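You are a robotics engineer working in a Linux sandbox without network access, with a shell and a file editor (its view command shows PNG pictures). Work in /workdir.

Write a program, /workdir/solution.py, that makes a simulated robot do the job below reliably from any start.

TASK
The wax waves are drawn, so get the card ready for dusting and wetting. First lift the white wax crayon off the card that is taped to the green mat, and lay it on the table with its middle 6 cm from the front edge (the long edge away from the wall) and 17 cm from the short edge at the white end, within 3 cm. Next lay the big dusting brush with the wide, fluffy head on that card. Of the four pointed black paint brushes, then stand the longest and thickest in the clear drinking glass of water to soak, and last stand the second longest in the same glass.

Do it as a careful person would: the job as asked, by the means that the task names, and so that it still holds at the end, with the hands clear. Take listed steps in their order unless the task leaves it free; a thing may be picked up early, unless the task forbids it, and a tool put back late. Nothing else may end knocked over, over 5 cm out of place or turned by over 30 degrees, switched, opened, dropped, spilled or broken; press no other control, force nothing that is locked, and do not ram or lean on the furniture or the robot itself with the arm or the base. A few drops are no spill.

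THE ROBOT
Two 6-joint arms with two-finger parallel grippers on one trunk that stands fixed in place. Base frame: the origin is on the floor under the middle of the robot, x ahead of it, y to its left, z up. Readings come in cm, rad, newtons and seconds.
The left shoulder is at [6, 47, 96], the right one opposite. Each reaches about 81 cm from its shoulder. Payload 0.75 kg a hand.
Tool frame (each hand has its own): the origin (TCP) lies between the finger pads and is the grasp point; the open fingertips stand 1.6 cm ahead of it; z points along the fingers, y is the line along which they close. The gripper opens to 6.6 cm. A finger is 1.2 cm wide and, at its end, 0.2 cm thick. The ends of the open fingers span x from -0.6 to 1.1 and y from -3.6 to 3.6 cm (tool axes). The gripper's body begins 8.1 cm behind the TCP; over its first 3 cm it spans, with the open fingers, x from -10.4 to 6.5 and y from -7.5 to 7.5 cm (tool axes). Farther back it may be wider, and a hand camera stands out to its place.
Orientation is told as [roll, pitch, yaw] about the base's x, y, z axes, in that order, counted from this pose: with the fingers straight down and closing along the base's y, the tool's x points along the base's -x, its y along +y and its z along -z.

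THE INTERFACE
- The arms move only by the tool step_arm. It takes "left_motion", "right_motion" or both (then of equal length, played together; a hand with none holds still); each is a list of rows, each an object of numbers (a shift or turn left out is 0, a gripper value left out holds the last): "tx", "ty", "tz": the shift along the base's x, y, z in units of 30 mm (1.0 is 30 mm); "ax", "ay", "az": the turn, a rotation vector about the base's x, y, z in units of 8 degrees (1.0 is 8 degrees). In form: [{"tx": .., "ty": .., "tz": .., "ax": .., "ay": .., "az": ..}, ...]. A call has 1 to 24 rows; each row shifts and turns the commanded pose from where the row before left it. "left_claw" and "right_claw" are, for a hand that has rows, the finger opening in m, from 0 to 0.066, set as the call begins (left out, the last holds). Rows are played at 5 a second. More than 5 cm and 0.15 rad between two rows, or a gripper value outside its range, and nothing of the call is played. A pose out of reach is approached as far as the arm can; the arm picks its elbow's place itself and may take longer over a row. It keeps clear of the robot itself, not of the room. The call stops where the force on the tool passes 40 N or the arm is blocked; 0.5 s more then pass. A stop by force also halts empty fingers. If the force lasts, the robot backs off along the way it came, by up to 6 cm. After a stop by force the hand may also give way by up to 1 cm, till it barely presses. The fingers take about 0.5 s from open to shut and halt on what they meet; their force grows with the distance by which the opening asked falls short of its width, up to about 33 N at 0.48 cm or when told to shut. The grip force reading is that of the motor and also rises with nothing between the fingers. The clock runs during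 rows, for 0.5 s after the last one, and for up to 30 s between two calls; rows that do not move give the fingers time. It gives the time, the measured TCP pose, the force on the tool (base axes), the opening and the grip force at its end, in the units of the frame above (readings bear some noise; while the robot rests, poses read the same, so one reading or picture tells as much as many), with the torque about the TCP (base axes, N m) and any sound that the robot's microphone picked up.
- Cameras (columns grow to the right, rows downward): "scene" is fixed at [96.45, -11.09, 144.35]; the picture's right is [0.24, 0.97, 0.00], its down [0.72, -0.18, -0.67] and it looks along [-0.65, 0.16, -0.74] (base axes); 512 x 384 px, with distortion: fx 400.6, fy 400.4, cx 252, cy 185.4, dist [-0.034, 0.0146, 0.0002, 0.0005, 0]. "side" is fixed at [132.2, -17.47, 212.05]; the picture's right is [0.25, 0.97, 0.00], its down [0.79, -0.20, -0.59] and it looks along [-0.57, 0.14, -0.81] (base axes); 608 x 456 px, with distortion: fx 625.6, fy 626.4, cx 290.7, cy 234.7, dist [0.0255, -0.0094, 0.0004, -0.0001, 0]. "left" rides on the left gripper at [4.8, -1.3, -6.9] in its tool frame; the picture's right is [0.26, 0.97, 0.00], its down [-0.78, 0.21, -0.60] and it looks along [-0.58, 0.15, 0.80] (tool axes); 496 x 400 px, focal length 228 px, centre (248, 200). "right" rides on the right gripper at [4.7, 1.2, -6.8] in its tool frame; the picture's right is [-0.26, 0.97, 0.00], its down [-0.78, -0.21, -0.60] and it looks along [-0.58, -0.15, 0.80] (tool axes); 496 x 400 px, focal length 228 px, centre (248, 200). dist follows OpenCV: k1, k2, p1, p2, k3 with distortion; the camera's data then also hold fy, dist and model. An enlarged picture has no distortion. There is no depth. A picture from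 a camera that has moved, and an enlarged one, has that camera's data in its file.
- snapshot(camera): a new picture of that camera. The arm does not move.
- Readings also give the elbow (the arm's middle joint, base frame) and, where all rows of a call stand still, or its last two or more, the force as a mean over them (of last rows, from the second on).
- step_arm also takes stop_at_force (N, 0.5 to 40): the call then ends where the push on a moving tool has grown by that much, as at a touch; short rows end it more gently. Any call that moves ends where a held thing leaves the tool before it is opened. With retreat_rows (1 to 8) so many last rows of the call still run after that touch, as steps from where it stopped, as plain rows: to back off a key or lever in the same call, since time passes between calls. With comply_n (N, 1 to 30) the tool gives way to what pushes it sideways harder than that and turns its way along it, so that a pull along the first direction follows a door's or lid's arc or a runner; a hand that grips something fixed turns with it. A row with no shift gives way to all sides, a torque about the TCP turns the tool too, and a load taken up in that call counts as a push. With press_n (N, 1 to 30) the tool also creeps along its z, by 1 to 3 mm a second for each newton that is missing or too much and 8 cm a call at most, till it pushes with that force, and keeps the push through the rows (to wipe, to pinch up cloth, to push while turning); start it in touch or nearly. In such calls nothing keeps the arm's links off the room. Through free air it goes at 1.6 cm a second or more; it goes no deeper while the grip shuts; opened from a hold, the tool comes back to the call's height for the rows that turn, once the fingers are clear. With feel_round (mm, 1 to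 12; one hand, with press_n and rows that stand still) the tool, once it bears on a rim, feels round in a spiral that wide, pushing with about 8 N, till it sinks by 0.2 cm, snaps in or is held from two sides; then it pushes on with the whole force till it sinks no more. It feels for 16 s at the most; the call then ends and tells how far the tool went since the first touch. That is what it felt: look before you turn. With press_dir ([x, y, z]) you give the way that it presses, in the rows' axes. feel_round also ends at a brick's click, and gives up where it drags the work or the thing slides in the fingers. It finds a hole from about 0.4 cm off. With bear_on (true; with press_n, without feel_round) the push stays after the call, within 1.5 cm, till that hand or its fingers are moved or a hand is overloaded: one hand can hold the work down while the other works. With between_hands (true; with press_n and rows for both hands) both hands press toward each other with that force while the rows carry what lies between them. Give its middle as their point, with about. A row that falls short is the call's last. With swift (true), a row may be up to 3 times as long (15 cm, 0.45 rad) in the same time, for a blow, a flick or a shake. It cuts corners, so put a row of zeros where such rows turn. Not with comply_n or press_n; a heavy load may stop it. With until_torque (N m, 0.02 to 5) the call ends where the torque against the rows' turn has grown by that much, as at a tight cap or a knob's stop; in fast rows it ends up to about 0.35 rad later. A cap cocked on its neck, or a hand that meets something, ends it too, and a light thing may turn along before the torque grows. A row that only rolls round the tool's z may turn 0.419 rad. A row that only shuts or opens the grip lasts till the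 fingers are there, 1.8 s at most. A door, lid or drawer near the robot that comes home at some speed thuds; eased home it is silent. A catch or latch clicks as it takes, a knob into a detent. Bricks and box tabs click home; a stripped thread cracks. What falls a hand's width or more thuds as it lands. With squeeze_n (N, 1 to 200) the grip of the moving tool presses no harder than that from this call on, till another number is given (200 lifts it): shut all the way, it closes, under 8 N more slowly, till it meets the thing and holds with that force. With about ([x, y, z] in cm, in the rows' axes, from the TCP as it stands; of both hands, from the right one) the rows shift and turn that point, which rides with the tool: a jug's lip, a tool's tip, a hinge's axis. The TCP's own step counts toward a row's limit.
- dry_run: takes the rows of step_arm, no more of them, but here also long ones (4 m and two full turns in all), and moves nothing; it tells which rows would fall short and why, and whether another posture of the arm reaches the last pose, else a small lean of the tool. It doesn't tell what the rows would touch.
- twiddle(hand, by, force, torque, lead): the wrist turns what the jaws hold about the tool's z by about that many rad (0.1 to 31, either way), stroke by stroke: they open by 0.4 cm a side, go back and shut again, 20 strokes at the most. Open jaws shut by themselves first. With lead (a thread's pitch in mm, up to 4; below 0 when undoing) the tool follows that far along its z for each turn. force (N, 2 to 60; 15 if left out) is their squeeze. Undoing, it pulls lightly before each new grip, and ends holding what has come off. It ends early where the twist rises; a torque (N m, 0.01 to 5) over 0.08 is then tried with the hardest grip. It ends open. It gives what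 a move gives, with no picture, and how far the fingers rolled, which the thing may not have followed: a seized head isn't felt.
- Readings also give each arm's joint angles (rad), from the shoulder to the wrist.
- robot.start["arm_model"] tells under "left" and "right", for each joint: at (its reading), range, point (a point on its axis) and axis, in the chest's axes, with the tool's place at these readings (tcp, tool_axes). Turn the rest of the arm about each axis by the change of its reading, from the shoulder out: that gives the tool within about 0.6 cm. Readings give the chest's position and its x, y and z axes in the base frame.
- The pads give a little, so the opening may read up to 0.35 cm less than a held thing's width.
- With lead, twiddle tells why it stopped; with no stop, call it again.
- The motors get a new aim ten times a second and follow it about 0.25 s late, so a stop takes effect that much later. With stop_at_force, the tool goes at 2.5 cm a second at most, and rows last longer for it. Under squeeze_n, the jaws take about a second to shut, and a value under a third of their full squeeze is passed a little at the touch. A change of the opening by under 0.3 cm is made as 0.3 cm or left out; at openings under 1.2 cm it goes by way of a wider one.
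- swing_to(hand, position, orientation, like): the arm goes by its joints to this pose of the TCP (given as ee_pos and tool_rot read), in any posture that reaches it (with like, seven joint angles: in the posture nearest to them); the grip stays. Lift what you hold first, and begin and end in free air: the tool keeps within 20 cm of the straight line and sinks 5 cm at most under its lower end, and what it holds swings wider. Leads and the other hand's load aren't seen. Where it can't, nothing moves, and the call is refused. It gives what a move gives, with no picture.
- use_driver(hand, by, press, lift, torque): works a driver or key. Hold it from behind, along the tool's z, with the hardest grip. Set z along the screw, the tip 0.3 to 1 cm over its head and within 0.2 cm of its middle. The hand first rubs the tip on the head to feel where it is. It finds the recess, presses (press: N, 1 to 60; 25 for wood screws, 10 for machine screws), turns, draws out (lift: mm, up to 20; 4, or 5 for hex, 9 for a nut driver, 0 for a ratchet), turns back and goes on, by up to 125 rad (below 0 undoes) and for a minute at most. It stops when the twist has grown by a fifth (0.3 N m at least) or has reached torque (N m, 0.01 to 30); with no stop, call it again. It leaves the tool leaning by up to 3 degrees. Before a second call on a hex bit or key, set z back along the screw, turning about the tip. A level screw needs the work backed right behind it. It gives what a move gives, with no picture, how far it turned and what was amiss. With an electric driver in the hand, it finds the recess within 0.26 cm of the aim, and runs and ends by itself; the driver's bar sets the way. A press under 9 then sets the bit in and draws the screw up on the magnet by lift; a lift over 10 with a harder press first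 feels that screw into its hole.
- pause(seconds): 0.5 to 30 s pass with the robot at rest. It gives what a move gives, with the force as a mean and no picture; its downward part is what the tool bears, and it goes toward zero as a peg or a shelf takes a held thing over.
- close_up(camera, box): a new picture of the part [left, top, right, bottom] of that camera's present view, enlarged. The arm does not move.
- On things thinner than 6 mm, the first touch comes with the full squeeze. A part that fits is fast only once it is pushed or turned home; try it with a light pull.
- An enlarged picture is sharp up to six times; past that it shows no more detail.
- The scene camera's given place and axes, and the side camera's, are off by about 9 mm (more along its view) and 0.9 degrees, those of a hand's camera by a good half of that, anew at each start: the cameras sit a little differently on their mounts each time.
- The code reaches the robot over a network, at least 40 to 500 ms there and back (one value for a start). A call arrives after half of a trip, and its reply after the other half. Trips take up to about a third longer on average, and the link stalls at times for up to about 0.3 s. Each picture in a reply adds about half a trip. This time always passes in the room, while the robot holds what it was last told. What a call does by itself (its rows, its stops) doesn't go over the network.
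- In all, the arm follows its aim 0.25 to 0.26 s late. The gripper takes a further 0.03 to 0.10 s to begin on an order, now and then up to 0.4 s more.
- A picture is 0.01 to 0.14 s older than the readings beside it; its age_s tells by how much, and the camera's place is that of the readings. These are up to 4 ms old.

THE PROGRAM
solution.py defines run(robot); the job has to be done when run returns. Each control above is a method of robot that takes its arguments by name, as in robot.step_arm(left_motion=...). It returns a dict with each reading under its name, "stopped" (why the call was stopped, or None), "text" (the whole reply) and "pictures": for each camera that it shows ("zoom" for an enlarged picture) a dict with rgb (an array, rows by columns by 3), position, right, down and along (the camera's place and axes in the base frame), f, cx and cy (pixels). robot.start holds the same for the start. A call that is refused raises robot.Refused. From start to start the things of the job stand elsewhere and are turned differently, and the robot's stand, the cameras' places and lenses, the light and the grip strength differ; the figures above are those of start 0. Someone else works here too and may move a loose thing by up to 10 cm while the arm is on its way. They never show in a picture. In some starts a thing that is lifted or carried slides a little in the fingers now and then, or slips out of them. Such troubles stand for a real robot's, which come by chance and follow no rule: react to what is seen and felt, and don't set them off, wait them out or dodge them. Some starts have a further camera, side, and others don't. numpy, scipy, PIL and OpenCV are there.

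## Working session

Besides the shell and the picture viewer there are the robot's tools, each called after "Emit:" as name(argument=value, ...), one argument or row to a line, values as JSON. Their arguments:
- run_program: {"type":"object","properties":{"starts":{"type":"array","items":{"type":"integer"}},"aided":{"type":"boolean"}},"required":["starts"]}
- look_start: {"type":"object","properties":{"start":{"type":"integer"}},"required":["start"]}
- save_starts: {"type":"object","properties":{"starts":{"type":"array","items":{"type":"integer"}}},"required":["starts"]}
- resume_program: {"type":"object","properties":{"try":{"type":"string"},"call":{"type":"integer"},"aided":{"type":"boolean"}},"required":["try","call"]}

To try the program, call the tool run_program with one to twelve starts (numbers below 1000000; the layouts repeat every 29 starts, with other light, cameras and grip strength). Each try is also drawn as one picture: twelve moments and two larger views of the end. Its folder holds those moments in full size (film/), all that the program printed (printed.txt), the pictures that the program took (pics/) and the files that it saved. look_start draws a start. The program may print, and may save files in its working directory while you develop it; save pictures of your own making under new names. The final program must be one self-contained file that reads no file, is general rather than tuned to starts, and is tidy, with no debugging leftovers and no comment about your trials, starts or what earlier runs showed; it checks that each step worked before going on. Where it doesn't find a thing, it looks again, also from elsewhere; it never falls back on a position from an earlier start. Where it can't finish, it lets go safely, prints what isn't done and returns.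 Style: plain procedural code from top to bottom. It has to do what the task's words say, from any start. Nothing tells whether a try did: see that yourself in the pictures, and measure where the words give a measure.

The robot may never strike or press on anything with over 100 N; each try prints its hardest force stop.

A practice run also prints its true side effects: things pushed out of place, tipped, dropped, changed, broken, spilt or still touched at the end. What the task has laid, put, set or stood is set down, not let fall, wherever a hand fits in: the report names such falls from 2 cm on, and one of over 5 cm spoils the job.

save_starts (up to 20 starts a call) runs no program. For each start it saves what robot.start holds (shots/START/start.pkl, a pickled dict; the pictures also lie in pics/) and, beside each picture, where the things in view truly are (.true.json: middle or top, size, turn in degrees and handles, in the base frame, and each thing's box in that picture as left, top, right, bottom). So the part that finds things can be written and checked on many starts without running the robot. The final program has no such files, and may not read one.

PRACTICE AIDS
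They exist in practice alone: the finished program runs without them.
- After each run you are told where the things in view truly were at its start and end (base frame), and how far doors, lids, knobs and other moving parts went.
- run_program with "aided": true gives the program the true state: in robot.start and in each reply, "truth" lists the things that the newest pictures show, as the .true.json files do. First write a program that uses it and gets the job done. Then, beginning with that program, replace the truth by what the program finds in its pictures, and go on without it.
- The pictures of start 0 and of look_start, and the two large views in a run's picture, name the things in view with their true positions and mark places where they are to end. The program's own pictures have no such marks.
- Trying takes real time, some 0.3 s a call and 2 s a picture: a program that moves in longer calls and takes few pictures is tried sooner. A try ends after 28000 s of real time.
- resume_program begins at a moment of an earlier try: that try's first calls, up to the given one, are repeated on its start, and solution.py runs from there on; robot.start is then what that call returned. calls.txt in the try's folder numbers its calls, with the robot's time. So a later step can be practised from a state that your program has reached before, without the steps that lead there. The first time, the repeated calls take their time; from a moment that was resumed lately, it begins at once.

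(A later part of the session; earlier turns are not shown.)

```bash
cd /workdir && ls src dev runs && wc -l src/*.py && cat src/10_head.py src/20_arm.py
```

```text
dev:
_all.py
base0.py
boxfit.py
build.sh
cache
dataset.py
errmodel.py
fake.py
load.py
logs.py
m1.png
m2.png
montage.py
o1.txt
o2.txt
o3.txt
o31.txt
recorder.py
t1.py
t10.py
t11.py
t12.py
t13.py
t3.py
t4.py
t5.py
t6.py
t7.py
t8.py
t9.py
t_finger.py
t_finger2.py
t_site.py
tr2.pkl
tr2.png
tr3.pkl
tr3.png
tr31.pkl
tr31.png
tr32.pkl
tr32.png
track.py
truth.py

runs:
003_start0
004_start2
004_start3
004_start31
004_start32
005_start7
006_start22
007_start2
007_start9
008_start1
008_start2

src:
10_head.py
20_arm.py
30_cam.py
40_things.py
50_plan.py
70_job.py
  155 src/10_head.py
  143 src/20_arm.py
  267 src/30_cam.py
  249 src/40_things.py
  281 src/50_plan.py
   39 src/70_job.py
 1134 total
"""Clear the card, lay the dusting brush on it and stand the two longest paint brushes in the glass.

The program first calibrates its cameras and arms on the edges of the mat and the table. It then
finds the things by matching their known shapes in the pictures, plans each grasp and delivery
with clearance checks, and looks again before every touch and after every step.
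Lengths are in cm, angles in rad, and poses are 4 x 4 matrices in the base frame.
"""
from itertools import product
from types import SimpleNamespace

import cv2
import numpy as np
from scipy.linalg import block_diag
from scipy.ndimage import gaussian_filter1d, map_coordinates
from scipy.spatial.distance import cdist
from scipy.spatial.transform import Rotation

HANDS = ("left", "right")
UP = np.array([0.0, 0.0, 1.0])

# The job.
CRAYON, DUSTER, GLASS = "white crayon", "dusting brush", "glass"
THICK, MEDIUM, THIN = "longest paint brush", "second longest paint brush", "third longest paint brush"
CRAYON_GOAL = (17.0, 6.0)  # from the short edge, from the front edge
CRAYON_TOLERANCE = 3.0

# Sizes of the furniture and the things.
USUAL_TABLE_HEIGHT = 75.0
WHITE_END = (48.0, 70.0)  # along the front edge, toward the wall
MAT_SIZE, MAT_THICKNESS = (14.9, 19.8), 0.2
CARD_SIZE = (10.8, 14.0)
GLASS_HEIGHT, GLASS_FLOOR, GLASS_RIM, WATER_RADIUS, WATER_LEVEL = 9.1, 1.2, 3.88, 3.2, 4.0
STAND_FRONT, STAND_TOP = 17.0, 83.3
FREE_SIDEWAYS, FURNITURE_TOP = 51.0, 104.0  # beyond and below these the hands could meet other furniture

# How a stretch of a rod should look: the picture's channel (black, orange, dark), and the weights of
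# that channel on the rod, of the channel beside the rod, and of a constant.
BLACK, ORANGE, HAIR, BARE, ANY = (0, 2, -1, -1), (1, 2, -1, -1), (2, 2.4, -1.4, -1), (0, -1, 1, 0), (0, 0, 0, 0)
# The crayon and the brushes are rods. From butt to tip: distance, radius, and the look from there on.
PROFILES = {
    CRAYON: [(0, 0.4, ANY), (9.6, 0.4, ANY)],
    DUSTER: [(0, 0.28, BLACK), (3, 0.6, BLACK), (7, 0.88, BLACK), (9, 0.97, BLACK), (11.3, 0.82, BARE),
             (15.0, 0.6, HAIR), (18, 1.5, HAIR), (19.4, 1.0, ANY), (19.8, 0.9, ANY)],
    THICK: [(0, 0.2, BLACK), (5, 0.42, BLACK), (10.5, 0.57, BLACK), (14.55, 0.55, BARE), (19.15, 0.38, ORANGE),
            (20.5, 0.53, ORANGE), (21.7, 0.3, ANY), (22.5, 0.05, BARE)],
    MEDIUM: [(0, 0.15, BLACK), (5, 0.3, BLACK), (10, 0.44, BLACK), (13.3, 0.37, BARE), (17.5, 0.27, ORANGE),
             (18.4, 0.33, ORANGE), (19.1, 0.22, ANY), (20, 0.05, BARE)],
    THIN: [(0, 0.12, BLACK), (9, 0.3, BLACK), (12.3, 0.26, BARE), (16.2, 0.2, ORANGE), (17.4, 0.16, ANY), (18.2, 0.05, BARE)]}
CRAYON_PRINT = ([0.95, 1.25, 1.6, 1.9, 2.9, 3.2], [0.3, 0, 0, 1, 1, 0])  # distance from the label's middle, ink
RESTING = {CRAYON: (0.42, 0), DUSTER: (1.0, 0.05), THICK: (0.55, 0), MEDIUM: (0.42, 0.01), THIN: (0.3, 0)}  # height, slope

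# The gripper, in tool axes.
OPEN = 6.6
FINGER_TIP = np.array([0.38, 0.0, 1.6])
FINGER_BALLS = np.array([  # x, y outward from the pad, z, radius
    [0.0, 0.1, 1.48, 0.12], [0.76, 0.1, 1.48, 0.12], [-0.2, 0.4, 0.5, 0.33], [1.0, 0.4, 0.5, 0.33],
    [-0.5, 0.7, -0.7, 0.52], [1.0, 0.7, -0.7, 0.52], [-0.9, 1.15, -2.2, 0.85], [1.1, 1.15, -2.2, 0.85],
    [-1.3, 1.6, -4.0, 1.2], [1.6, 1.6, -4.0, 1.2], [-1.5, 1.7, -6.0, 1.25], [1.7, 1.7, -6.0, 1.25]])
RAIL_BALLS = np.array([[x, y, z, 1.0] for x in (-1.3, 1.3) for y in np.linspace(-6.8, 6.8, 9) for z in (-8.6, -10.2)])
BODY_BALLS = np.array([[0, 0, -11, 3.4], [0, 0, -15, 3.2], [0, 0, -20, 3.6], [-5.5, 0, -11, 2.0], [-8.8, 0, -11.4, 3.3],
                       [3.2, 0, -8.8, 1.5], [5.2, -1.3, -8.1, 1.4], [5.2, 1.3, -8.1, 1.4]])
FINGER_OUTLINE = np.array([[1.668, 1.833, -2.4], [0.855, 0.119, 1.6], [0.85, -0.036, 1.6], [-0.117, -0.045, 1.6], [-1.522, 0.333, -2.4]])

# How the things are handled.
GRIP_PLACES = {CRAYON: [0, -1, 1], DUSTER: [-0.5, -2, 0.8, -3.5], THICK: [-2.5, -4, -1, -5.5, -7], MEDIUM: [-2, -3.5, -0.5, -5, -6.5]}
HOVER = 6.5
GRIP_PLAY, RELEASE_PLAY = 1.5, 1.0  # how much wider than the thing the fingers are opened
LYING_SPREAD, STANDING_SPREAD = [1.0, 0.3, 0, 0, 0, 0.04], [0.4, 0.4, 0.4, 0, 0.05, 0.05]
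HELD_SPREAD = [0.8, 0.35, 0.35, 0, 0.08, 0.025]
GOOD_FIT = 0.42

# Where the calibration keeps its numbers: the mat's pose and the table's edges as seen from the mat,
# then for each camera the error of its mount, and for each arm its joint offsets and sag.
SITE = np.arange(7)
ERRORS = {"scene": np.arange(7, 13), "left": np.arange(13, 29), "right": np.arange(29, 45)}
ARM_SPREAD = [0.35, 0.35, 0.7] + [0.007] * 3 + [0.01, 0.03, 0.03, 0.025, 0.04, 0.035] + [0.012, 0.02, 0.03, 0.015]
CALIBRATION_SPREAD = np.array([3, 3, 2, 0.06, 1, 1, 0.03] + [0.9] * 3 + [0.015] * 3 + ARM_SPREAD * 2)


class Trouble(Exception):
    """A step can't go on as planned."""


# ---------------------------------------------------------------- geometry

def unit(vectors):
    return vectors / np.maximum(np.linalg.norm(vectors, axis=-1, keepdims=True), 1e-9)


def dot(a, b):
    return (a * b).sum(-1)


def heading(angle):
    return np.stack([np.cos(angle), np.sin(angle), np.zeros_like(angle)], -1)


def turn(vectors):
    vectors = np.asarray(vectors, float)
    return Rotation.from_rotvec(vectors.reshape(-1, 3)).as_matrix().reshape(vectors.shape + (3,))


def turn_about(axis, angle):
    return turn(np.multiply.outer(angle, np.eye(3)[axis]))


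def turn_between(start, end):
    return Rotation.from_matrix(end[..., :3, :3] @ np.swapaxes(start[..., :3, :3], -1, -2)).as_rotvec()


def frame(axes, origin):
    pose = np.zeros(np.broadcast_shapes(np.shape(axes)[:-2], np.shape(origin)[:-1]) + (4, 4))
    pose[..., :3, :3], pose[..., :3, 3], pose[..., 3, 3] = axes, origin, 1
    return pose


def nudge(change):
    return frame(turn(change[..., 3:]), change[..., :3])


def shifted(pose, shift):
    return frame(pose[..., :3, :3], pose[..., :3, 3] + shift)


def carry(pose, points):
    """Points given in the pose's own axes, in the base frame."""
    return np.asarray(points) @ np.swapaxes(pose[..., :3, :3], -1, -2) + pose[..., None, :3, 3]


def seen_from(pose, points):
    """Points given in the base frame, in the pose's own axes."""
    return (points - pose[..., None, :3, 3]) @ pose[..., :3, :3]


def grid(*axes):
    """All combinations of the given values, one column for each axis."""
    return np.stack([values.ravel() for values in np.meshgrid(*axes, indexing="ij")], -1).astype(float)


def slopes(function, values, step=1e-4):
    """A vector function's Jacobian."""
    value = function(values)
    return np.stack([(function(values + step * change) - value) / step for change in np.eye(len(values))], -1)


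def climb(score, spread, count=300):
    """The values near zero that score best, by a random search that narrows from the given spread."""
    random = np.random.default_rng(0)
    trials = np.zeros((1, len(spread)))
    for scale in (1, 0.5, 0.3, 0.15, 0.08, 0.04):
        trials = np.concatenate([trials, trials[random.integers(len(trials), size=count)] + scale * random.normal(size=(count, len(spread)))])
        trials = trials[np.argsort(-score(trials * spread))[:count // 40]]
    return trials[0] * spread


# ---------------------------------------------------------------- the arms

def describe_arm(start, hand):
    """Link lengths, joint ranges and camera mount. The left arm's angles are mirrored to match the right's."""
    model = start["arm_model"][hand]
    joints = [0, 1, 3, 4, 5, 6]
    points = np.array(model["point"])[joints] + start["chest position"]
    shoulder, elbow, wrist = points[1], points[2], points[4]
    signs = np.array([-1, 1, 1, -1, 1, -1] if hand == "left" else [1] * 6)
    ranges = np.sort(np.array(model["range"])[joints] * signs[:, None])
    crank = np.arccos(unit(elbow - shoulder)[2]) - model["at"][1]
    ranges[2, 0] = crank
    return SimpleNamespace(
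        joints=joints, signs=signs, ranges=ranges, shoulder=shoulder, crank=crank,
        upper=np.linalg.norm(elbow - shoulder), fore=np.linalg.norm(wrist - elbow),
        hand=np.linalg.norm(np.add(model["tcp"], start["chest position"]) - wrist),
        mount=np.linalg.inv(read_pose(start, hand)) @ given_pose(start["pictures"][hand]))


def read_pose(reading, hand):
    axes = Rotation.from_euler("xyz", reading[hand + "_tool_rot"]).as_matrix() @ np.diag([-1.0, 1.0, -1.0])
    return frame(axes, reading[hand + "_ee_pos"])


def read_angles(world, hand):
    arm = world.arms[hand]
    return np.array(world.reading[hand + "_joint angles"])[arm.joints] * arm.signs


def arm_chain(arm, angles):
    """The elbow, the wrist and the tool's pose at these joint angles."""
    swing = turn_about(2, angles[..., 0])
    elbow = arm.shoulder + arm.upper * (swing @ turn_about(1, angles[..., 1] + arm.crank))[..., 2]
    forearm = swing @ turn_about(1, angles[..., 1] + angles[..., 2])
    wrist = elbow + arm.fore * forearm[..., 2]
    axes = forearm @ turn_about(2, angles[..., 3]) @ turn_about(1, angles[..., 4]) @ turn_about(2, angles[..., 5])
    return elbow, wrist, frame(axes, wrist + arm.hand * axes[..., 2])


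def arm_angles(arm, pose):
    """Joint angles, elbow up, for a tool pose. Out of reach, the arm comes out stretched."""
    reach = pose[..., :3, 3] - arm.hand * pose[..., :3, 2] - arm.shoulder
    distance = np.linalg.norm(reach, axis=-1)
    bend = np.arccos(np.clip((distance ** 2 - arm.upper ** 2 - arm.fore ** 2) / (2 * arm.upper * arm.fore), -1, 1))
    lift = np.arccos(reach[..., 2] / distance) - np.arctan2(arm.fore * np.sin(bend), arm.upper + arm.fore * np.cos(bend))
    swing = np.arctan2(reach[..., 1], reach[..., 0])
    rest = np.swapaxes(turn_about(2, swing) @ turn_about(1, lift + bend), -1, -2) @ pose[..., :3, :3]
    return np.stack([swing, lift - arm.crank, bend + arm.crank, np.arctan2(rest[..., 1, 2], rest[..., 0, 2]),
                     np.arccos(np.clip(rest[..., 2, 2], -1, 1)), np.arctan2(rest[..., 2, 1], -rest[..., 2, 0])], -1)


def joint_room(arm, angles):
    """How far the joints stay from their stops, from a stretched elbow and from a straight wrist."""
    room = np.minimum(angles - arm.ranges[:, 0], arm.ranges[:, 1] - angles).min(-1)
    return np.minimum(room, angles[..., 4] - 0.1)


def joint_errors(arm, errors, angles):
    """True minus read joint angles: fixed offsets and sag that grows with the hand's lever."""
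    elbow, wrist, pose = arm_chain(arm, angles)
    weight = pose[..., :3, 3] - 11 * pose[..., :3, 2]
    outward, forearm = heading(angles[..., 0]), unit(wrist - elbow)
    moment = np.cross(UP, weight - wrist)
    levers = np.stack([dot(weight - arm.shoulder, outward), dot(weight - elbow, outward), dot(moment, forearm),
                       dot(moment, unit(np.cross(forearm, pose[..., :3, 2])))], -1)
    sag = np.zeros_like(angles)
    sag[..., 1:5] = errors[12:] * levers / 50
    return errors[6:12] + sag


def arm_correction(arm, errors, angles):
    """The motion that takes poses as they are read to where they truly are."""
    true = arm_chain(arm, angles + joint_errors(arm, errors, angles))[2]
    return true @ np.linalg.inv(arm_chain(arm, angles)[2])


def errors_of(world, name):
    return world.calibration[ERRORS[name]]


def tool_pose(world, hand):
    correction = arm_correction(world.arms[hand], errors_of(world, hand), read_angles(world, hand))
    return correction @ read_pose(world.reading, hand)


def opening(world, hand):
    return world.reading[hand + "_gripper_width"]


def finger_balls(width, side):
    return (FINGER_BALLS + [0, width / 2, 0, 0]) * [1, side, 1, 1]


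def arm_parts(arm, pose, width):
    """The gripper and the arm as groups of balls (x, y, z, radius), the finger tips first."""
    elbow, wrist, _ = arm_chain(arm, arm_angles(arm, pose))
    parts = [(carry(pose, balls[:, :3]), balls[:, 3])
             for balls in (finger_balls(width, 1), finger_balls(width, -1), RAIL_BALLS, BODY_BALLS[:3], BODY_BALLS[3:5], BODY_BALLS[5:])]
    for start, end in ((wrist, elbow), (elbow, arm.shoulder)):
        parts.append((start[..., None, :] + np.linspace(0, 0.8, 6)[:, None] * (end - start)[..., None, :], np.full(6, 4.0)))
    return [np.concatenate([centres, np.broadcast_to(radii[:, None], centres.shape[:-1] + (1,))], -1) for centres, radii in parts]


# ---------------------------------------------------------------- moving

def straight_path(arm, start, end, count):
    """Joint angles along a straight line of the tool."""
    share = np.linspace(0, 1, count)[:, None]
    axes = turn(share * turn_between(start, end)) @ start[:3, :3]
    return arm_angles(arm, frame(axes, start[:3, 3] + share * (end - start)[:3, 3]))


def follow(world, hand, path, pace, **options):
    """Play a path of true joint angles, at about `pace` cm a row with a soft start and end."""
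    arm = world.arms[hand]
    poses = arm_chain(arm, path)[2]
    steps = np.maximum.reduce([np.linalg.norm(np.diff(poses[:, :3, 3], axis=0), axis=1) / pace,
                               np.linalg.norm(turn_between(poses[:-1], poses[1:]), axis=1) / 0.11,
                               np.abs(np.diff(path, axis=0)).max(1) / 0.15])
    progress = np.r_[0, np.cumsum(steps + 1e-6)]
    count = int(np.ceil(progress[-1])) + 1
    marks = np.interp(np.arange(count + 1), [0, 1, count - 1, count], [0, 0.5, count - 1.5, count - 1]) if count > 2 else np.arange(3) / 2
    marks = marks / marks[-1] * progress[-1]
    true = np.stack([np.interp(marks, progress, angles) for angles in path.T], -1)
    poses = arm_chain(arm, true - joint_errors(arm, errors_of(world, hand), true))[2]
    moves = np.c_[np.diff(poses[:, :3, 3], axis=0) / 3, turn_between(poses[:-1], poses[1:]) / np.radians(8)]
    rows = [dict(zip(("tx", "ty", "tz", "ax", "ay", "az"), map(float, move))) for move in moves] + [{}]
    for first in range(0, len(rows), 24):
        world.reading = world.robot.step_arm(**{hand + "_motion": rows[first:first + 24]}, **options)
        if world.reading["stopped"]:
            return False
    return True


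def slide(world, hand, target, pace=1.2, **options):
    """Move straight from the measured pose, so that the joints' present lag is made up for."""
    return follow(world, hand, straight_path(world.arms[hand], tool_pose(world, hand), target, 20), pace, **options)


def set_opening(world, hand, width, rows=3, **options):
    world.reading = world.robot.step_arm(**{hand + "_motion": [{}] * rows, hand + "_claw": width / 100}, **options)
```

```bash
cd /workdir && cat src/30_cam.py
```

```text
# ---------------------------------------------------------------- pictures

def given_pose(picture):
    return frame(np.array([picture["right"], picture["down"], picture["along"]]).T, picture["position"])


def camera_pose(world, view, errors):
    pose = view.given @ nudge(errors[:6])
    return pose if view.camera == "scene" else arm_correction(world.arms[view.camera], errors, view.angles) @ pose


def to_pixels(view, local):
    return view.centre + view.focal * local[..., :2] / np.maximum(local[..., 2:], 1e-3)


def project(view, points):
    return to_pixels(view, (points - view.pose[:3, 3]) @ view.pose[:3, :3])


def pixel_index(view, pixels):
    """Rows and columns; points outside the picture fall on its border, which counts as hidden."""
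    height, width = view.hidden.shape
    return np.clip(pixels[..., 1], 0, height - 1).astype(np.intp), np.clip(pixels[..., 0], 0, width - 1).astype(np.intp)


def is_visible(view, points):
    return ~view.hidden[pixel_index(view, project(view, points))]


def colours_at(view, points):
    """The picture's colours at these points, NaN where they are hidden."""
    index = pixel_index(view, project(view, points))
    return np.where(view.hidden[index][..., None], np.nan, view.rgb[index])


def mask_robot(world, view):
    """Mark the pixels in which the robot's arms and fingers show."""
    hidden = np.ones(view.rgb.shape[:2], np.uint8)
    hidden[1:-1, 1:-1] = 0
    ring = heading(np.linspace(0, 2 * np.pi, 12, endpoint=False))
    for hand in HANDS:
        parts = arm_parts(world.arms[hand], tool_pose(world, hand), opening(world, hand))
        for balls in parts[:2] if hand == view.camera else parts:
            centres = seen_from(view.pose, balls[:, :3])
            across = unit(np.cross(centres, [0.0, 1.0, 0.0]))
            rims = ring[:, :1, None] * across + ring[:, 1:2, None] * unit(np.cross(centres, across))
            points = (centres + rims * (balls[:, 3:] + (0.15 if hand == view.camera else 0.4))).reshape(-1, 3)
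            points = points[points[:, 2] > 0.3]
            if len(points):
                cv2.fillConvexPoly(hidden, cv2.convexHull(np.clip(to_pixels(view, points), -2e4, 2e4).astype(np.int32)), 1)
    view.hidden = hidden > 0


def place_view(world, view, wobble=np.zeros(6)):
    view.pose = camera_pose(world, view, errors_of(world, view.camera)) @ nudge(wobble)
    mask_robot(world, view)


def make_view(world, camera, picture):
    view = SimpleNamespace(camera=camera, rgb=picture["rgb"].astype(np.float32), given=given_pose(picture),
                           focal=picture["f"], centre=np.array([picture["cx"], picture["cy"]]),
                           angles=None if camera == "scene" else read_angles(world, camera))
    place_view(world, view)
    return view


def take_view(world, camera, points=None):
    """A new picture without distortion, enlarged round these points."""
    sample = world.robot.start["pictures"][camera]
    size = np.array(sample["rgb"].shape[1::-1])
    low, span = np.zeros(2), size
    if points is not None:
        pose = given_pose(sample) if camera == "scene" else tool_pose(world, camera) @ world.arms[camera].mount
        local = seen_from(pose @ nudge(errors_of(world, camera)[:6]), points)
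        pixels = np.clip([sample["cx"], sample["cy"]] + sample["f"] * local[:, :2] / np.maximum(local[:, 2:], 1), 0, size)
        span = size * np.clip((np.ptp(pixels, axis=0) / size).max(), 0.25, 1)
        low = np.clip((pixels.min(0) + pixels.max(0) - span) / 2, 0, size - span)
    reply = world.robot.close_up(camera=camera, box=[int(value) for value in (*low, *(low + span))])
    return make_view(world, camera, reply["pictures"]["zoom"])


# ---------------------------------------------------------------- the table and the calibration

def mat_frame(site):
    return frame(turn_about(2, site[3]), site[:3])


def table_frame(site):
    """Origin at the white end's front corner, x along the front edge, y toward the wall."""
    return mat_frame(site) @ frame(turn_about(2, site[6]), [site[4], site[5], 0])


def on_table(world, *places):
    return carry(table_frame(world.calibration), np.array(places, float))


def find_mat(view):
    """The green mat's middle, at the height at which it has its true size, and its turn."""
    cells = grid(np.arange(10, 110, 0.2), np.arange(-60, 60, 0.2), [USUAL_TABLE_HEIGHT])
    top = cv2.blur(np.nan_to_num(colours_at(view, cells)).reshape(500, 600, 3), (3, 3)) + 10
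    green = (top[..., 1] > 1.3 * top[..., 0]) & (top[..., 1] > 0.95 * top[..., 2])
    green = cv2.morphologyEx(green.astype(np.uint8), cv2.MORPH_CLOSE, np.ones((3, 3)))
    for outline in cv2.findContours(green, cv2.RETR_EXTERNAL, cv2.CHAIN_APPROX_SIMPLE)[0]:
        corners = cv2.boxPoints(cv2.minAreaRect(outline))[:, ::-1] * 0.2 + cells[0, :2]
        sides = sorted([corners[1] - corners[0], corners[2] - corners[1]], key=np.linalg.norm)
        scales = np.linalg.norm(sides, axis=1) / MAT_SIZE
        if np.all(np.abs(scales - 1) < 0.2) and abs(scales[0] - scales[1]) < 0.1:
            eye = view.pose[:3, 3]
            middle = eye + (np.r_[corners.mean(0), USUAL_TABLE_HEIGHT] - eye) / scales.mean()
            return np.r_[middle, np.arctan2(sides[0][1], sides[0][0])]
    return None


def find_site(view):
    """A first estimate of the mat and of the white end's edges round it, or None."""
    mat = find_mat(view)
    if mat is None:
        return None
    ways = heading(np.radians(np.arange(360)))[:, None, None]
    distances = np.arange(6, 55, 0.25)
    points = mat[:3] + distances[:, None, None] * ways + np.linspace(-20, 20, 31)[:, None] * np.cross(UP, ways)
    light = np.log(colours_at(view, points)[..., 2] + 10)
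    light[np.all(np.abs(seen_from(mat_frame(mat), points)[..., :2]) < np.add(MAT_SIZE, 0.8) / 2, -1)] = np.nan
    drops = light[:, :-3] - light[:, 3:]
    share = (drops > 0.2).sum(-1) / np.maximum(np.isfinite(drops).sum(-1), 12)
    first = np.argmax(share > 0.5, 1)[:, None] + np.arange(4)
    near = np.take_along_axis(share, np.minimum(first, share.shape[1] - 1), 1)
    strength = near.sum(1) * (share > 0.5).any(1)
    edge = distances[0] + 0.25 * (dot(first, near) / np.maximum(near.sum(1), 1e-9) + 1.5)
    dark, short, front = (np.arange(360) + np.array([[0], [180], [270]])) % 360
    fits = (np.abs(edge[dark] + edge[short] - WHITE_END[0]) < 4) & (-dot(mat[:3], ways[front, 0, 0]) > edge[front])
    scores = fits * strength[dark] * strength[short] * strength[front]
    best = np.argmax(scores)
    if scores[best] == 0:
        return None
    corner = mat[:3] + (edge[best] - WHITE_END[0]) * ways[best, 0, 0] + edge[front[best]] * ways[front[best], 0, 0]
    return np.r_[mat, seen_from(mat_frame(mat), corner[None])[0, :2], np.radians(best) - mat[3]]


def edge_marks(start, end, spacing):
    """Pairs of close points along an edge that has its brighter side on the right."""
    start, end = np.array(start, float), np.array(end, float)
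    shares = np.linspace(0.06, 0.94, spacing)[:, None, None] + np.array([[0], [1e-3]])
    return start + shares * (end - start)


def site_marks(site, eye):
    """Marks on the mat's outline and on those table edges whose side face is turned away from the eye."""
    marks = []
    corners = np.array([[-1, -1, 0], [1, -1, 0], [1, 1, 0], [-1, 1, 0]]) * np.r_[MAT_SIZE, 0] / 2
    for start, end in zip(corners, np.roll(corners, -1, 0)):
        height = MAT_THICKNESS * (np.cross(end - start, eye[0] - start)[2] > 0)
        marks.append(carry(mat_frame(site), edge_marks(start + height * UP, end + height * UP, 24)))
    table = table_frame(site)
    marks.append(carry(table, edge_marks([WHITE_END[0], 34, 0], [WHITE_END[0], 0, 0], 36)))
    if eye[1][1] > 0:
        marks.append(carry(table, edge_marks([WHITE_END[0], 0, 0], [0, 0, 0], 50)))
    if eye[1][0] > 0:
        marks.append(carry(table, edge_marks([0, 0, 0], [0, 55, 0], 50)))
    return np.concatenate(marks)


def finger_marks(width):
    outline = FINGER_OUTLINE + [0, width / 2, 0]
    marks = np.concatenate([edge_marks(outline[k], outline[k + 1], count) for k, count in ((0, 10), (2, 4), (3, 10))])
    return np.concatenate([marks, marks[:, ::-1] * [1, -1, 1]])


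def mark_pixels(view, marks):
    """Where marks given in the camera's axes show, and the direction toward their brighter side."""
    pixels = to_pixels(view, marks)
    along = unit(pixels[..., 1, :] - pixels[..., 0, :])
    return pixels[..., 0, :], np.stack([-along[..., 1], along[..., 0]], -1)


def nearest_edges(light, pixels, normals, reach):
    """How far from each mark the strongest rise in brightness within reach lies, and whether it is a clear one."""
    steps = np.arange(-reach - 2, reach + 2.1, 0.5)
    line = pixels[:, None] + steps[:, None] * normals[:, None] - 0.5
    profile = map_coordinates(light, [line[..., 1], line[..., 0]], order=1, mode="nearest")
    rise = gaussian_filter1d(profile, 1.5, order=1)[:, 3:-3] / profile.max(1, keepdims=True)
    peak = rise[:, 1:-1].argmax(1)
    before, top, after = np.take_along_axis(rise, peak[:, None] + np.arange(3), 1).T
    offset = steps[peak + 4] + 0.25 * np.clip((before - after) / np.minimum(before - 2 * top + after, -1e-9), -2, 2)
    return offset, (top > 0.03) & (top >= np.maximum(before, after))


def search_edges(light, hidden_at, pixels, normals, jacobian, spread):
    """Among the changes that the spread allows, the one that lays the marks best on rises in brightness."""
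    steps = np.arange(-90, 91)
    line = pixels[:, None] + steps[:, None] * normals[:, None]
    profile = np.log(map_coordinates(light, [line[..., 1] - 0.5, line[..., 0] - 0.5], order=1, mode="nearest"))
    random, root = np.random.default_rng(0), np.linalg.cholesky(spread)
    trials = np.zeros((1, len(spread)))
    for scale, blur in ((1.2, 4), (0.5, 3), (0.3, 2.5), (0.15, 2), (0.08, 1.5)):
        rise = np.clip(gaussian_filter1d(profile, blur, order=1) * blur, 0, 0.22)
        rise = np.where(hidden_at(line), 0.08, rise)
        trials = np.concatenate([trials, trials[random.integers(len(trials), size=4000)] + scale * random.normal(size=(4000, len(spread)))])
        offsets = np.clip(np.rint(trials @ (jacobian @ root).T) + 90, 0, 180).astype(np.intp)
        trials = trials[np.argsort(0.02 * dot(trials, trials) - rise[np.arange(len(pixels)), offsets].sum(1))[:40]]
    return root @ trials[0]


def calibrate(world, view, hidden, used, marks_at, wobble):
    """Fit marks to the picture's edges and, if they fit well, update the calibration as a Kalman filter does.

    marks_at(values) gives the marks in the camera's axes for the used numbers of the calibration
    followed by this picture's own wobble. Returns that wobble, or None.
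    """
    def hidden_at(pixels):
        return hidden[pixel_index(view, pixels)]

    known = world.covariance[np.ix_(used, used)]
    prior, spread = np.r_[world.calibration[used], np.zeros(6)], block_diag(known, np.diag(wobble ** 2))
    certainty, light = np.linalg.inv(spread), cv2.GaussianBlur(view.rgb[..., 0] + view.rgb[..., 2] + 20, (0, 0), 0.8)
    values = prior
    for reach in (None, 6, 4, 3, 2):
        pixels, normals = mark_pixels(view, marks_at(values))
        shown = ~hidden_at(pixels)
        if shown.sum() < 40:
            return None
        pixels, normals = pixels[shown], normals[shown]
        jacobian = slopes(lambda trial: dot(to_pixels(view, marks_at(trial)[shown, 0]), normals), values)
        if reach is None:
            values = prior + search_edges(light, hidden_at, pixels, normals, jacobian, spread)
            continue
        offsets, clear = nearest_edges(light, pixels, normals, reach)
        change = np.zeros(len(values))
        for _ in range(4):
            weighted = jacobian.T * clear / (1 + ((offsets - jacobian @ change) / (0.3 * reach)) ** 2)
            posterior = np.linalg.inv(certainty + weighted @ jacobian)
            change = posterior @ (weighted @ offsets + certainty @ (prior - values))
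        values = values + change
    matched = clear & (np.abs(offsets - jacobian @ change) < 1.2)
    view.debug = (int(matched.sum()), len(matched), round((values - prior) @ certainty @ (values - prior), 1), pixels, matched)
    if matched.mean() < 0.8 or (values - prior) @ certainty @ (values - prior) > 40:
        return None
    gain = world.covariance[:, used] @ np.linalg.inv(known)
    world.calibration = world.calibration + gain @ (values - prior)[:-6]
    world.covariance = world.covariance - gain @ (known - posterior[:-6, :-6]) @ gain.T
    return values[-6:]


def calibrate_on_fingers(world, view):
    """Learn how the hand camera sits on its mount from the outline of the fingers."""
    mount, marks = world.arms[view.camera].mount, finger_marks(opening(world, view.camera))
    wobble = calibrate(world, view, np.zeros_like(view.hidden), ERRORS[view.camera][:6],
                       lambda values: seen_from(mount @ nudge(values[:6]) @ nudge(values[6:]), marks),
                       np.array([0.05] * 3 + [0.001] * 3))
    place_view(world, view)
    return wobble is not None


def calibrate_on_site(world, view):
    """Learn where the camera and its arm truly are from the edges of the mat and the table."""
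    eye = [seen_from(pose(world.calibration), view.pose[None, :3, 3])[0] for pose in (mat_frame, table_frame)]

    def marks_at(values):
        return seen_from(camera_pose(world, view, values[len(SITE):-6]) @ nudge(values[-6:]), site_marks(values, eye))

    wobble = calibrate(world, view, view.hidden, np.r_[SITE, ERRORS[view.camera]], marks_at,
                       np.array([0.02] * 3 + [0.0003] * 3 if view.camera == "scene" else [0.15] * 3 + [0.003] * 3))
    if wobble is not None:
        place_view(world, view, wobble)
    return wobble is not None
```

```bash
cd /workdir && cat src/40_things.py
```

```text
# ---------------------------------------------------------------- the shapes of the things

def table_height(world):
    return world.calibration[2]


def table_inset(world, points):
    """How far points lie inside the table's front and short edges."""
    return seen_from(table_frame(world.calibration), points)[..., :2].min(-1)


def ground_height(world, points):
    """The height of the table or the mat under these points."""
    on_mat = np.all(np.abs(seen_from(mat_frame(world.calibration), points)[..., :2]) < np.divide(MAT_SIZE, 2), -1)
    return table_height(world) + MAT_THICKNESS * on_mat


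def length(name):
    return PROFILES[name][-1][0]


def radius_at(name, along):
    """A rod's radius at distances from its middle. A rod's pose has its x axis toward the tip."""
    return np.interp(along + length(name) / 2, *np.array([row[:2] for row in PROFILES[name]]).T)


def rod_points(poses, along):
    return carry(poses, np.outer(along, [1, 0, 0]))


def rod_balls(name, poses):
    along = np.linspace(-0.5, 0.5, 21) * length(name)
    centres = rod_points(poses, along)
    return np.concatenate([centres, np.broadcast_to(radius_at(name, along)[:, None], centres.shape[:-1] + (1,))], -1)


def rod_pose(middles, ways):
    across = unit(np.cross(UP, ways))
    return frame(np.stack([ways, across, np.cross(ways, across)], -1), middles)


def lying(world, name, middles, yaws):
    """Poses of a rod at rest on the table."""
    height, slope = RESTING[name]
    middles = middles * [1, 1, 0] + (ground_height(world, middles)[:, None] + height) * UP
    return rod_pose(middles, unit(heading(yaws) + slope * UP))


def standing(name, glass, bearings, leans, outward, sideways):
    """Poses of a brush with its tip on the glass's floor, so far off the centre, and its butt toward the bearing."""
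    toward = heading(bearings)
    tips = glass[:3, 3] + GLASS_FLOOR * UP - outward[:, None] * toward + sideways[:, None] * np.cross(UP, toward)
    ways = -np.sin(leans)[:, None] * toward - np.cos(leans)[:, None] * UP
    return rod_pose(tips - length(name) / 2 * ways, ways)


def is_upright(pose):
    return pose[2, 0] < -0.5


def thing_gaps(name, pose, balls):
    """Each ball's gap to a thing. The glass counts as solid."""
    x, y, z = np.moveaxis((balls[..., :3] - pose[:3, 3]) @ pose[:3, :3], -1, 0)
    if name == GLASS:
        return corner_gap(np.hypot(x, y) - GLASS_RIM - 0.4, z - GLASS_HEIGHT - 0.3) - balls[..., 3]
    beyond = np.maximum(np.abs(x) - length(name) / 2, 0)
    return np.sqrt(beyond ** 2 + y ** 2 + z ** 2) - radius_at(name, x) - balls[..., 3]


# ---------------------------------------------------------------- finding the things

def ramp(values, low, high):
    return np.clip((values - low) / (high - low), 0, 1)


def add_channels(world, view):
    """How black, how orange and how dark each pixel is against the table's white, its log brightness and its coolness."""
    table = colours_at(view, on_table(world, *grid(np.arange(1, 47), np.arange(1, 50), [0])))
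    table = table[np.isfinite(table[:, 0])]
    if len(table) > 300 or view.camera not in world.whites:
        world.whites[view.camera] = np.median(table if len(table) > 30 else view.rgb.reshape(-1, 3), 0)
    red, green, blue = cv2.split(cv2.GaussianBlur(view.rgb, (0, 0), 0.6) / world.whites[view.camera].astype(np.float32))
    light, warmth = (red + green + blue) / 3, (red - blue) / (red + blue + 0.05)
    span = int(4 * view.focal / (view.pose[2, 3] - table_height(world))) | 1
    lit = cv2.morphologyEx(cv2.medianBlur(light, 5), cv2.MORPH_CLOSE, np.ones((span, span)))
    shade, plain = light / np.clip(cv2.blur(lit, (5, 5)), 0.6, 1.15), ramp(green - red, 0.16, 0.08)
    channels = np.stack([ramp(shade, 0.68, 0.38) * plain * ramp(red - blue, 0.24, 0.12), ramp(warmth, 0.15, 0.3),
                         ramp(shade, 0.95, 0.3) * plain, np.log(light + 0.1),
                         cv2.GaussianBlur((green + blue - 2 * red) / (light + 0.1), (0, 0), 1.2)], -1)
    view.channels = np.where(view.hidden[..., None], np.nan, channels).astype(np.float32)


def sample(view, points, channel):
    return view.channels[pixel_index(view, project(view, points)) + (channel,)]


def rod_samples(view, name, poses, along, channels):
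    """A channel's mean across the rod at each place along it, and its two values beside the rod."""
    offsets = np.outer(np.maximum(radius_at(name, along), 0.15), [-0.6, 0, 0.6, -1, 1]) + [0, 0, 0, -0.3, 0.3]
    across = unit(np.cross(poses[:, :3, 0], poses[:, :3, 3] - view.pose[:3, 3]))
    values = sample(view, rod_points(poses, along)[:, :, None] + offsets[..., None] * across[:, None, None], channels)
    return values[..., :3].mean(-1), values[..., 3:]


def brush_evidence(view, name, poses, count):
    """How well a view bears out a brush at these poses, and how much of it shows, both as shares of the whole."""
    distances, profile = np.linspace(-1.2, length(name) + 1.2, count), PROFILES[name]
    looks = np.array([row[2] for row in profile])[np.searchsorted([row[0] for row in profile], distances) - 1]
    inside, beside = rod_samples(view, name, poses, distances - length(name) / 2, looks[:, :1].astype(int))
    painted = looks[:, 3] < 0
    scores = np.clip(looks[:, 1] * inside + looks[:, 2] * beside.max(-1) + looks[:, 3], -1, painted * 1.0)
    return np.nansum(scores, -1) / painted.sum(), np.isfinite(scores[:, painted]).mean(-1)


def crayon_evidence(view, name, poses, count):
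    """The same for the crayon, which is white on white: by the likeness of its two printed bands."""
    along = np.linspace(-3.9, 3.9, count)
    inside, beside = rod_samples(view, name, poses, along, 3)
    rows = np.concatenate([inside[..., None], beside], -1)
    shown = np.isfinite(rows).all(-1, keepdims=True)
    rows = np.where(shown, rows, 0)
    rows = shown * (rows - rows.sum(1, keepdims=True) / np.maximum(shown.sum(1, keepdims=True), 1))
    ink = np.interp(np.abs(along), *CRAYON_PRINT)
    likeness = rows[..., 0] @ unit(ink.mean() - ink) / np.sqrt((rows ** 2).sum((1, 2)) + 0.003 * count)
    share = np.where(shown.mean((1, 2)) > 0.8, 1, 0)
    return (2.5 * likeness - 1.2) * share, share


def rod_scores(views, name, poses, count=50):
    evidence = crayon_evidence if name == CRAYON else brush_evidence
    return np.sum([evidence(view, name, poses, count) for view in views], 0)


def fit_rod(views, name, pose, spread, pivot=0.0, trust=0.003):
    """The pose near this one that fits best. The spread is in the rod's axes, with turns about a point along it."""
    spread, hinge = np.array(spread) + 1e-9, frame(np.eye(3), [pivot, 0, 0])

    def poses(changes):
        return pose @ hinge @ nudge(changes) @ np.linalg.inv(hinge)

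    best = poses(climb(lambda changes: rod_scores(views, name, poses(changes))[0] - trust * ((changes / spread) ** 2).sum(-1), spread))
    score, shown = rod_scores(views, name, best[None])[:, 0]
    return SimpleNamespace(pose=best, quality=score / max(shown, 0.5), shown=shown)


def lying_candidates(world, view, name):
    """Poses on the table that put a brush's middle on a black line, or the crayon's band on a dark spot."""
    cells = on_table(world, *grid(np.arange(-2, 60, 0.3), np.arange(-2, 56, 0.3), [RESTING[name][0] + 0.1]))
    ring = cells[:, None] + (1.2 if name == CRAYON else 1.8) * heading(np.arange(8) * np.pi / 4)
    if name == CRAYON:
        spots, anchor = cells[sample(view, cells, 2) - np.sort(sample(view, ring, 2))[:, -2] > 0.12], 2.4
    else:
        spots, anchor = cells[sample(view, cells, 0) - np.sort(sample(view, ring, 0))[:, 4] > 0.5], 0.0
    spot, yaws = grid(np.arange(0, len(spots), len(spots) // 400 + 1), np.radians(np.arange(0, 360, 5))).T
    return lying(world, name, spots[spot.astype(int)] - anchor * heading(yaws), yaws)


def overlaps(things, name, poses):
    """Whether a rod at these poses would lie in the place of another one."""
    balls = rod_balls(name, poses)
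    shares = [(thing_gaps(other, pose, balls) < -0.1).mean(-1) for other, pose in things.items() if other not in (name, GLASS)]
    return np.sum(shares, 0) > 0.3 if shares else np.zeros(len(poses), bool)


def best_fits(views, name, poses, spread, count):
    """Fits from the best of these poses that lie apart from each other."""
    poses, fits = poses[np.argsort(-rod_scores(views, name, poses)[0])], []
    while len(poses) and len(fits) < count:
        fits.append(fit_rod(views, name, poses[0], spread))
        poses = poses[np.linalg.norm(poses[:, :3, 3] - poses[0, :3, 3], axis=1) > 4]
    return fits


def has_better_rival(world, views, name, fit):
    """Whether a brush of another length and thickness explains this place better."""
    for rival in {DUSTER, THICK, MEDIUM, THIN} - {name} if name != CRAYON else ():
        shifts, flips = grid(np.arange(-3, 3.1, 0.5), [0, np.pi]).T
        poses = lying(world, rival, rod_points(fit.pose, shifts), np.arctan2(fit.pose[1, 0], fit.pose[0, 0]) + flips)
        if best_fits(views, rival, poses, LYING_SPREAD, 1)[0].quality > fit.quality:
            return True
    return False


def search_rod(world, views, name):
    """The best fit of a rod anywhere on the table or, for a paint brush, in the glass; or None."""
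    found = []
    for view in views:
        poses = lying_candidates(world, view, name)
        found.append(poses[np.argsort(-rod_scores([view], name, poses, 16)[0])[:500]])
    poses = np.concatenate(found)
    fits = best_fits(views, name, poses[~overlaps(world.things, name, poses)], LYING_SPREAD, 3)
    if name in world.soaked and GLASS in world.things:
        trials = grid(np.radians(np.arange(0, 360, 5)), np.radians(np.arange(20, 47, 3)), [2, 2.8], np.arange(-2, 2.1, 0.8))
        poses = standing(name, world.things[GLASS], *trials.T)
        fits += best_fits(views, name, poses[~overlaps(world.things, name, poses)], STANDING_SPREAD, 2)
    for fit in sorted(fits, key=lambda fit: -fit.quality * fit.shown):
        if fit.quality > GOOD_FIT and fit.shown > 0.6 and (is_upright(fit.pose) or not has_better_rival(world, views, name, fit)):
            return fit
    return None


def glass_scores(views, places, count=32):
    """How well the views show the glass's dark rim and its bluish water at these places, and how much shows."""
    ring = heading(np.arange(count) * 2 * np.pi / count)[:, None]
    rim = ring * (GLASS_RIM + np.array([[0], [-0.45], [0.45]])) + GLASS_HEIGHT * UP
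    water = ring * (WATER_RADIUS + np.array([[-0.5], [0.5]])) + WATER_LEVEL * UP
    total = np.zeros((2, len(places)))
    for view in views:
        light, cool = sample(view, places[:, None, None] + rim, 3), sample(view, places[:, None, None] + water, 4)
        ridge = np.clip((light[..., 1:].min(-1) - light[..., 0]) / 0.2, -0.3, 1)
        tint = np.clip((cool[..., 0] - cool[..., 1]) / 0.08, -1, 1) * (cool[..., 0] < 0.5)
        total += (2 * np.nansum(ridge, -1) + np.nansum(tint, -1)) / (3 * count), np.isfinite(ridge).mean(-1)
    return total


def fit_glass(views, place):
    place = place + climb(lambda shifts: glass_scores(views, place + shifts)[0], np.array([0.4, 0.4, 0]), 120)
    score, shown = glass_scores(views, place[None])[:, 0]
    return SimpleNamespace(pose=frame(np.eye(3), place), quality=1.3 * score / max(shown, 0.5), shown=shown)


def search_glass(world, views):
    places = on_table(world, *grid(np.arange(0, 50, 0.4), np.arange(0, 45, 0.4), [0]))
    fit = fit_glass(views, places[glass_scores(views, places, 16)[0].argmax()])
    return fit if fit.quality > GOOD_FIT and fit.shown > 0.6 else None


def update_things(world, views, wanted):
    """Follow the things in these views, search for wanted ones that have gone, and tell which were seen."""
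    seen = set()
    for name in (GLASS, DUSTER, THICK, MEDIUM, CRAYON):
        if world.load and name == world.load.name:
            continue
        known, fit = world.things.get(name), None
        if known is not None:
            if name == GLASS:
                fit = fit_glass(views, known[:3, 3])
            else:
                fit = fit_rod(views, name, known, STANDING_SPREAD if is_upright(known) else LYING_SPREAD)
            if fit.shown < 0.5 and name not in wanted:
                continue
        if fit is None or fit.quality < GOOD_FIT + 0.1 or fit.shown < 0.5:
            fit = search_glass(world, views) if name == GLASS else search_rod(world, views, name)
        if fit:
            world.things[name] = fit.pose
            seen.add(name)
    return seen
```

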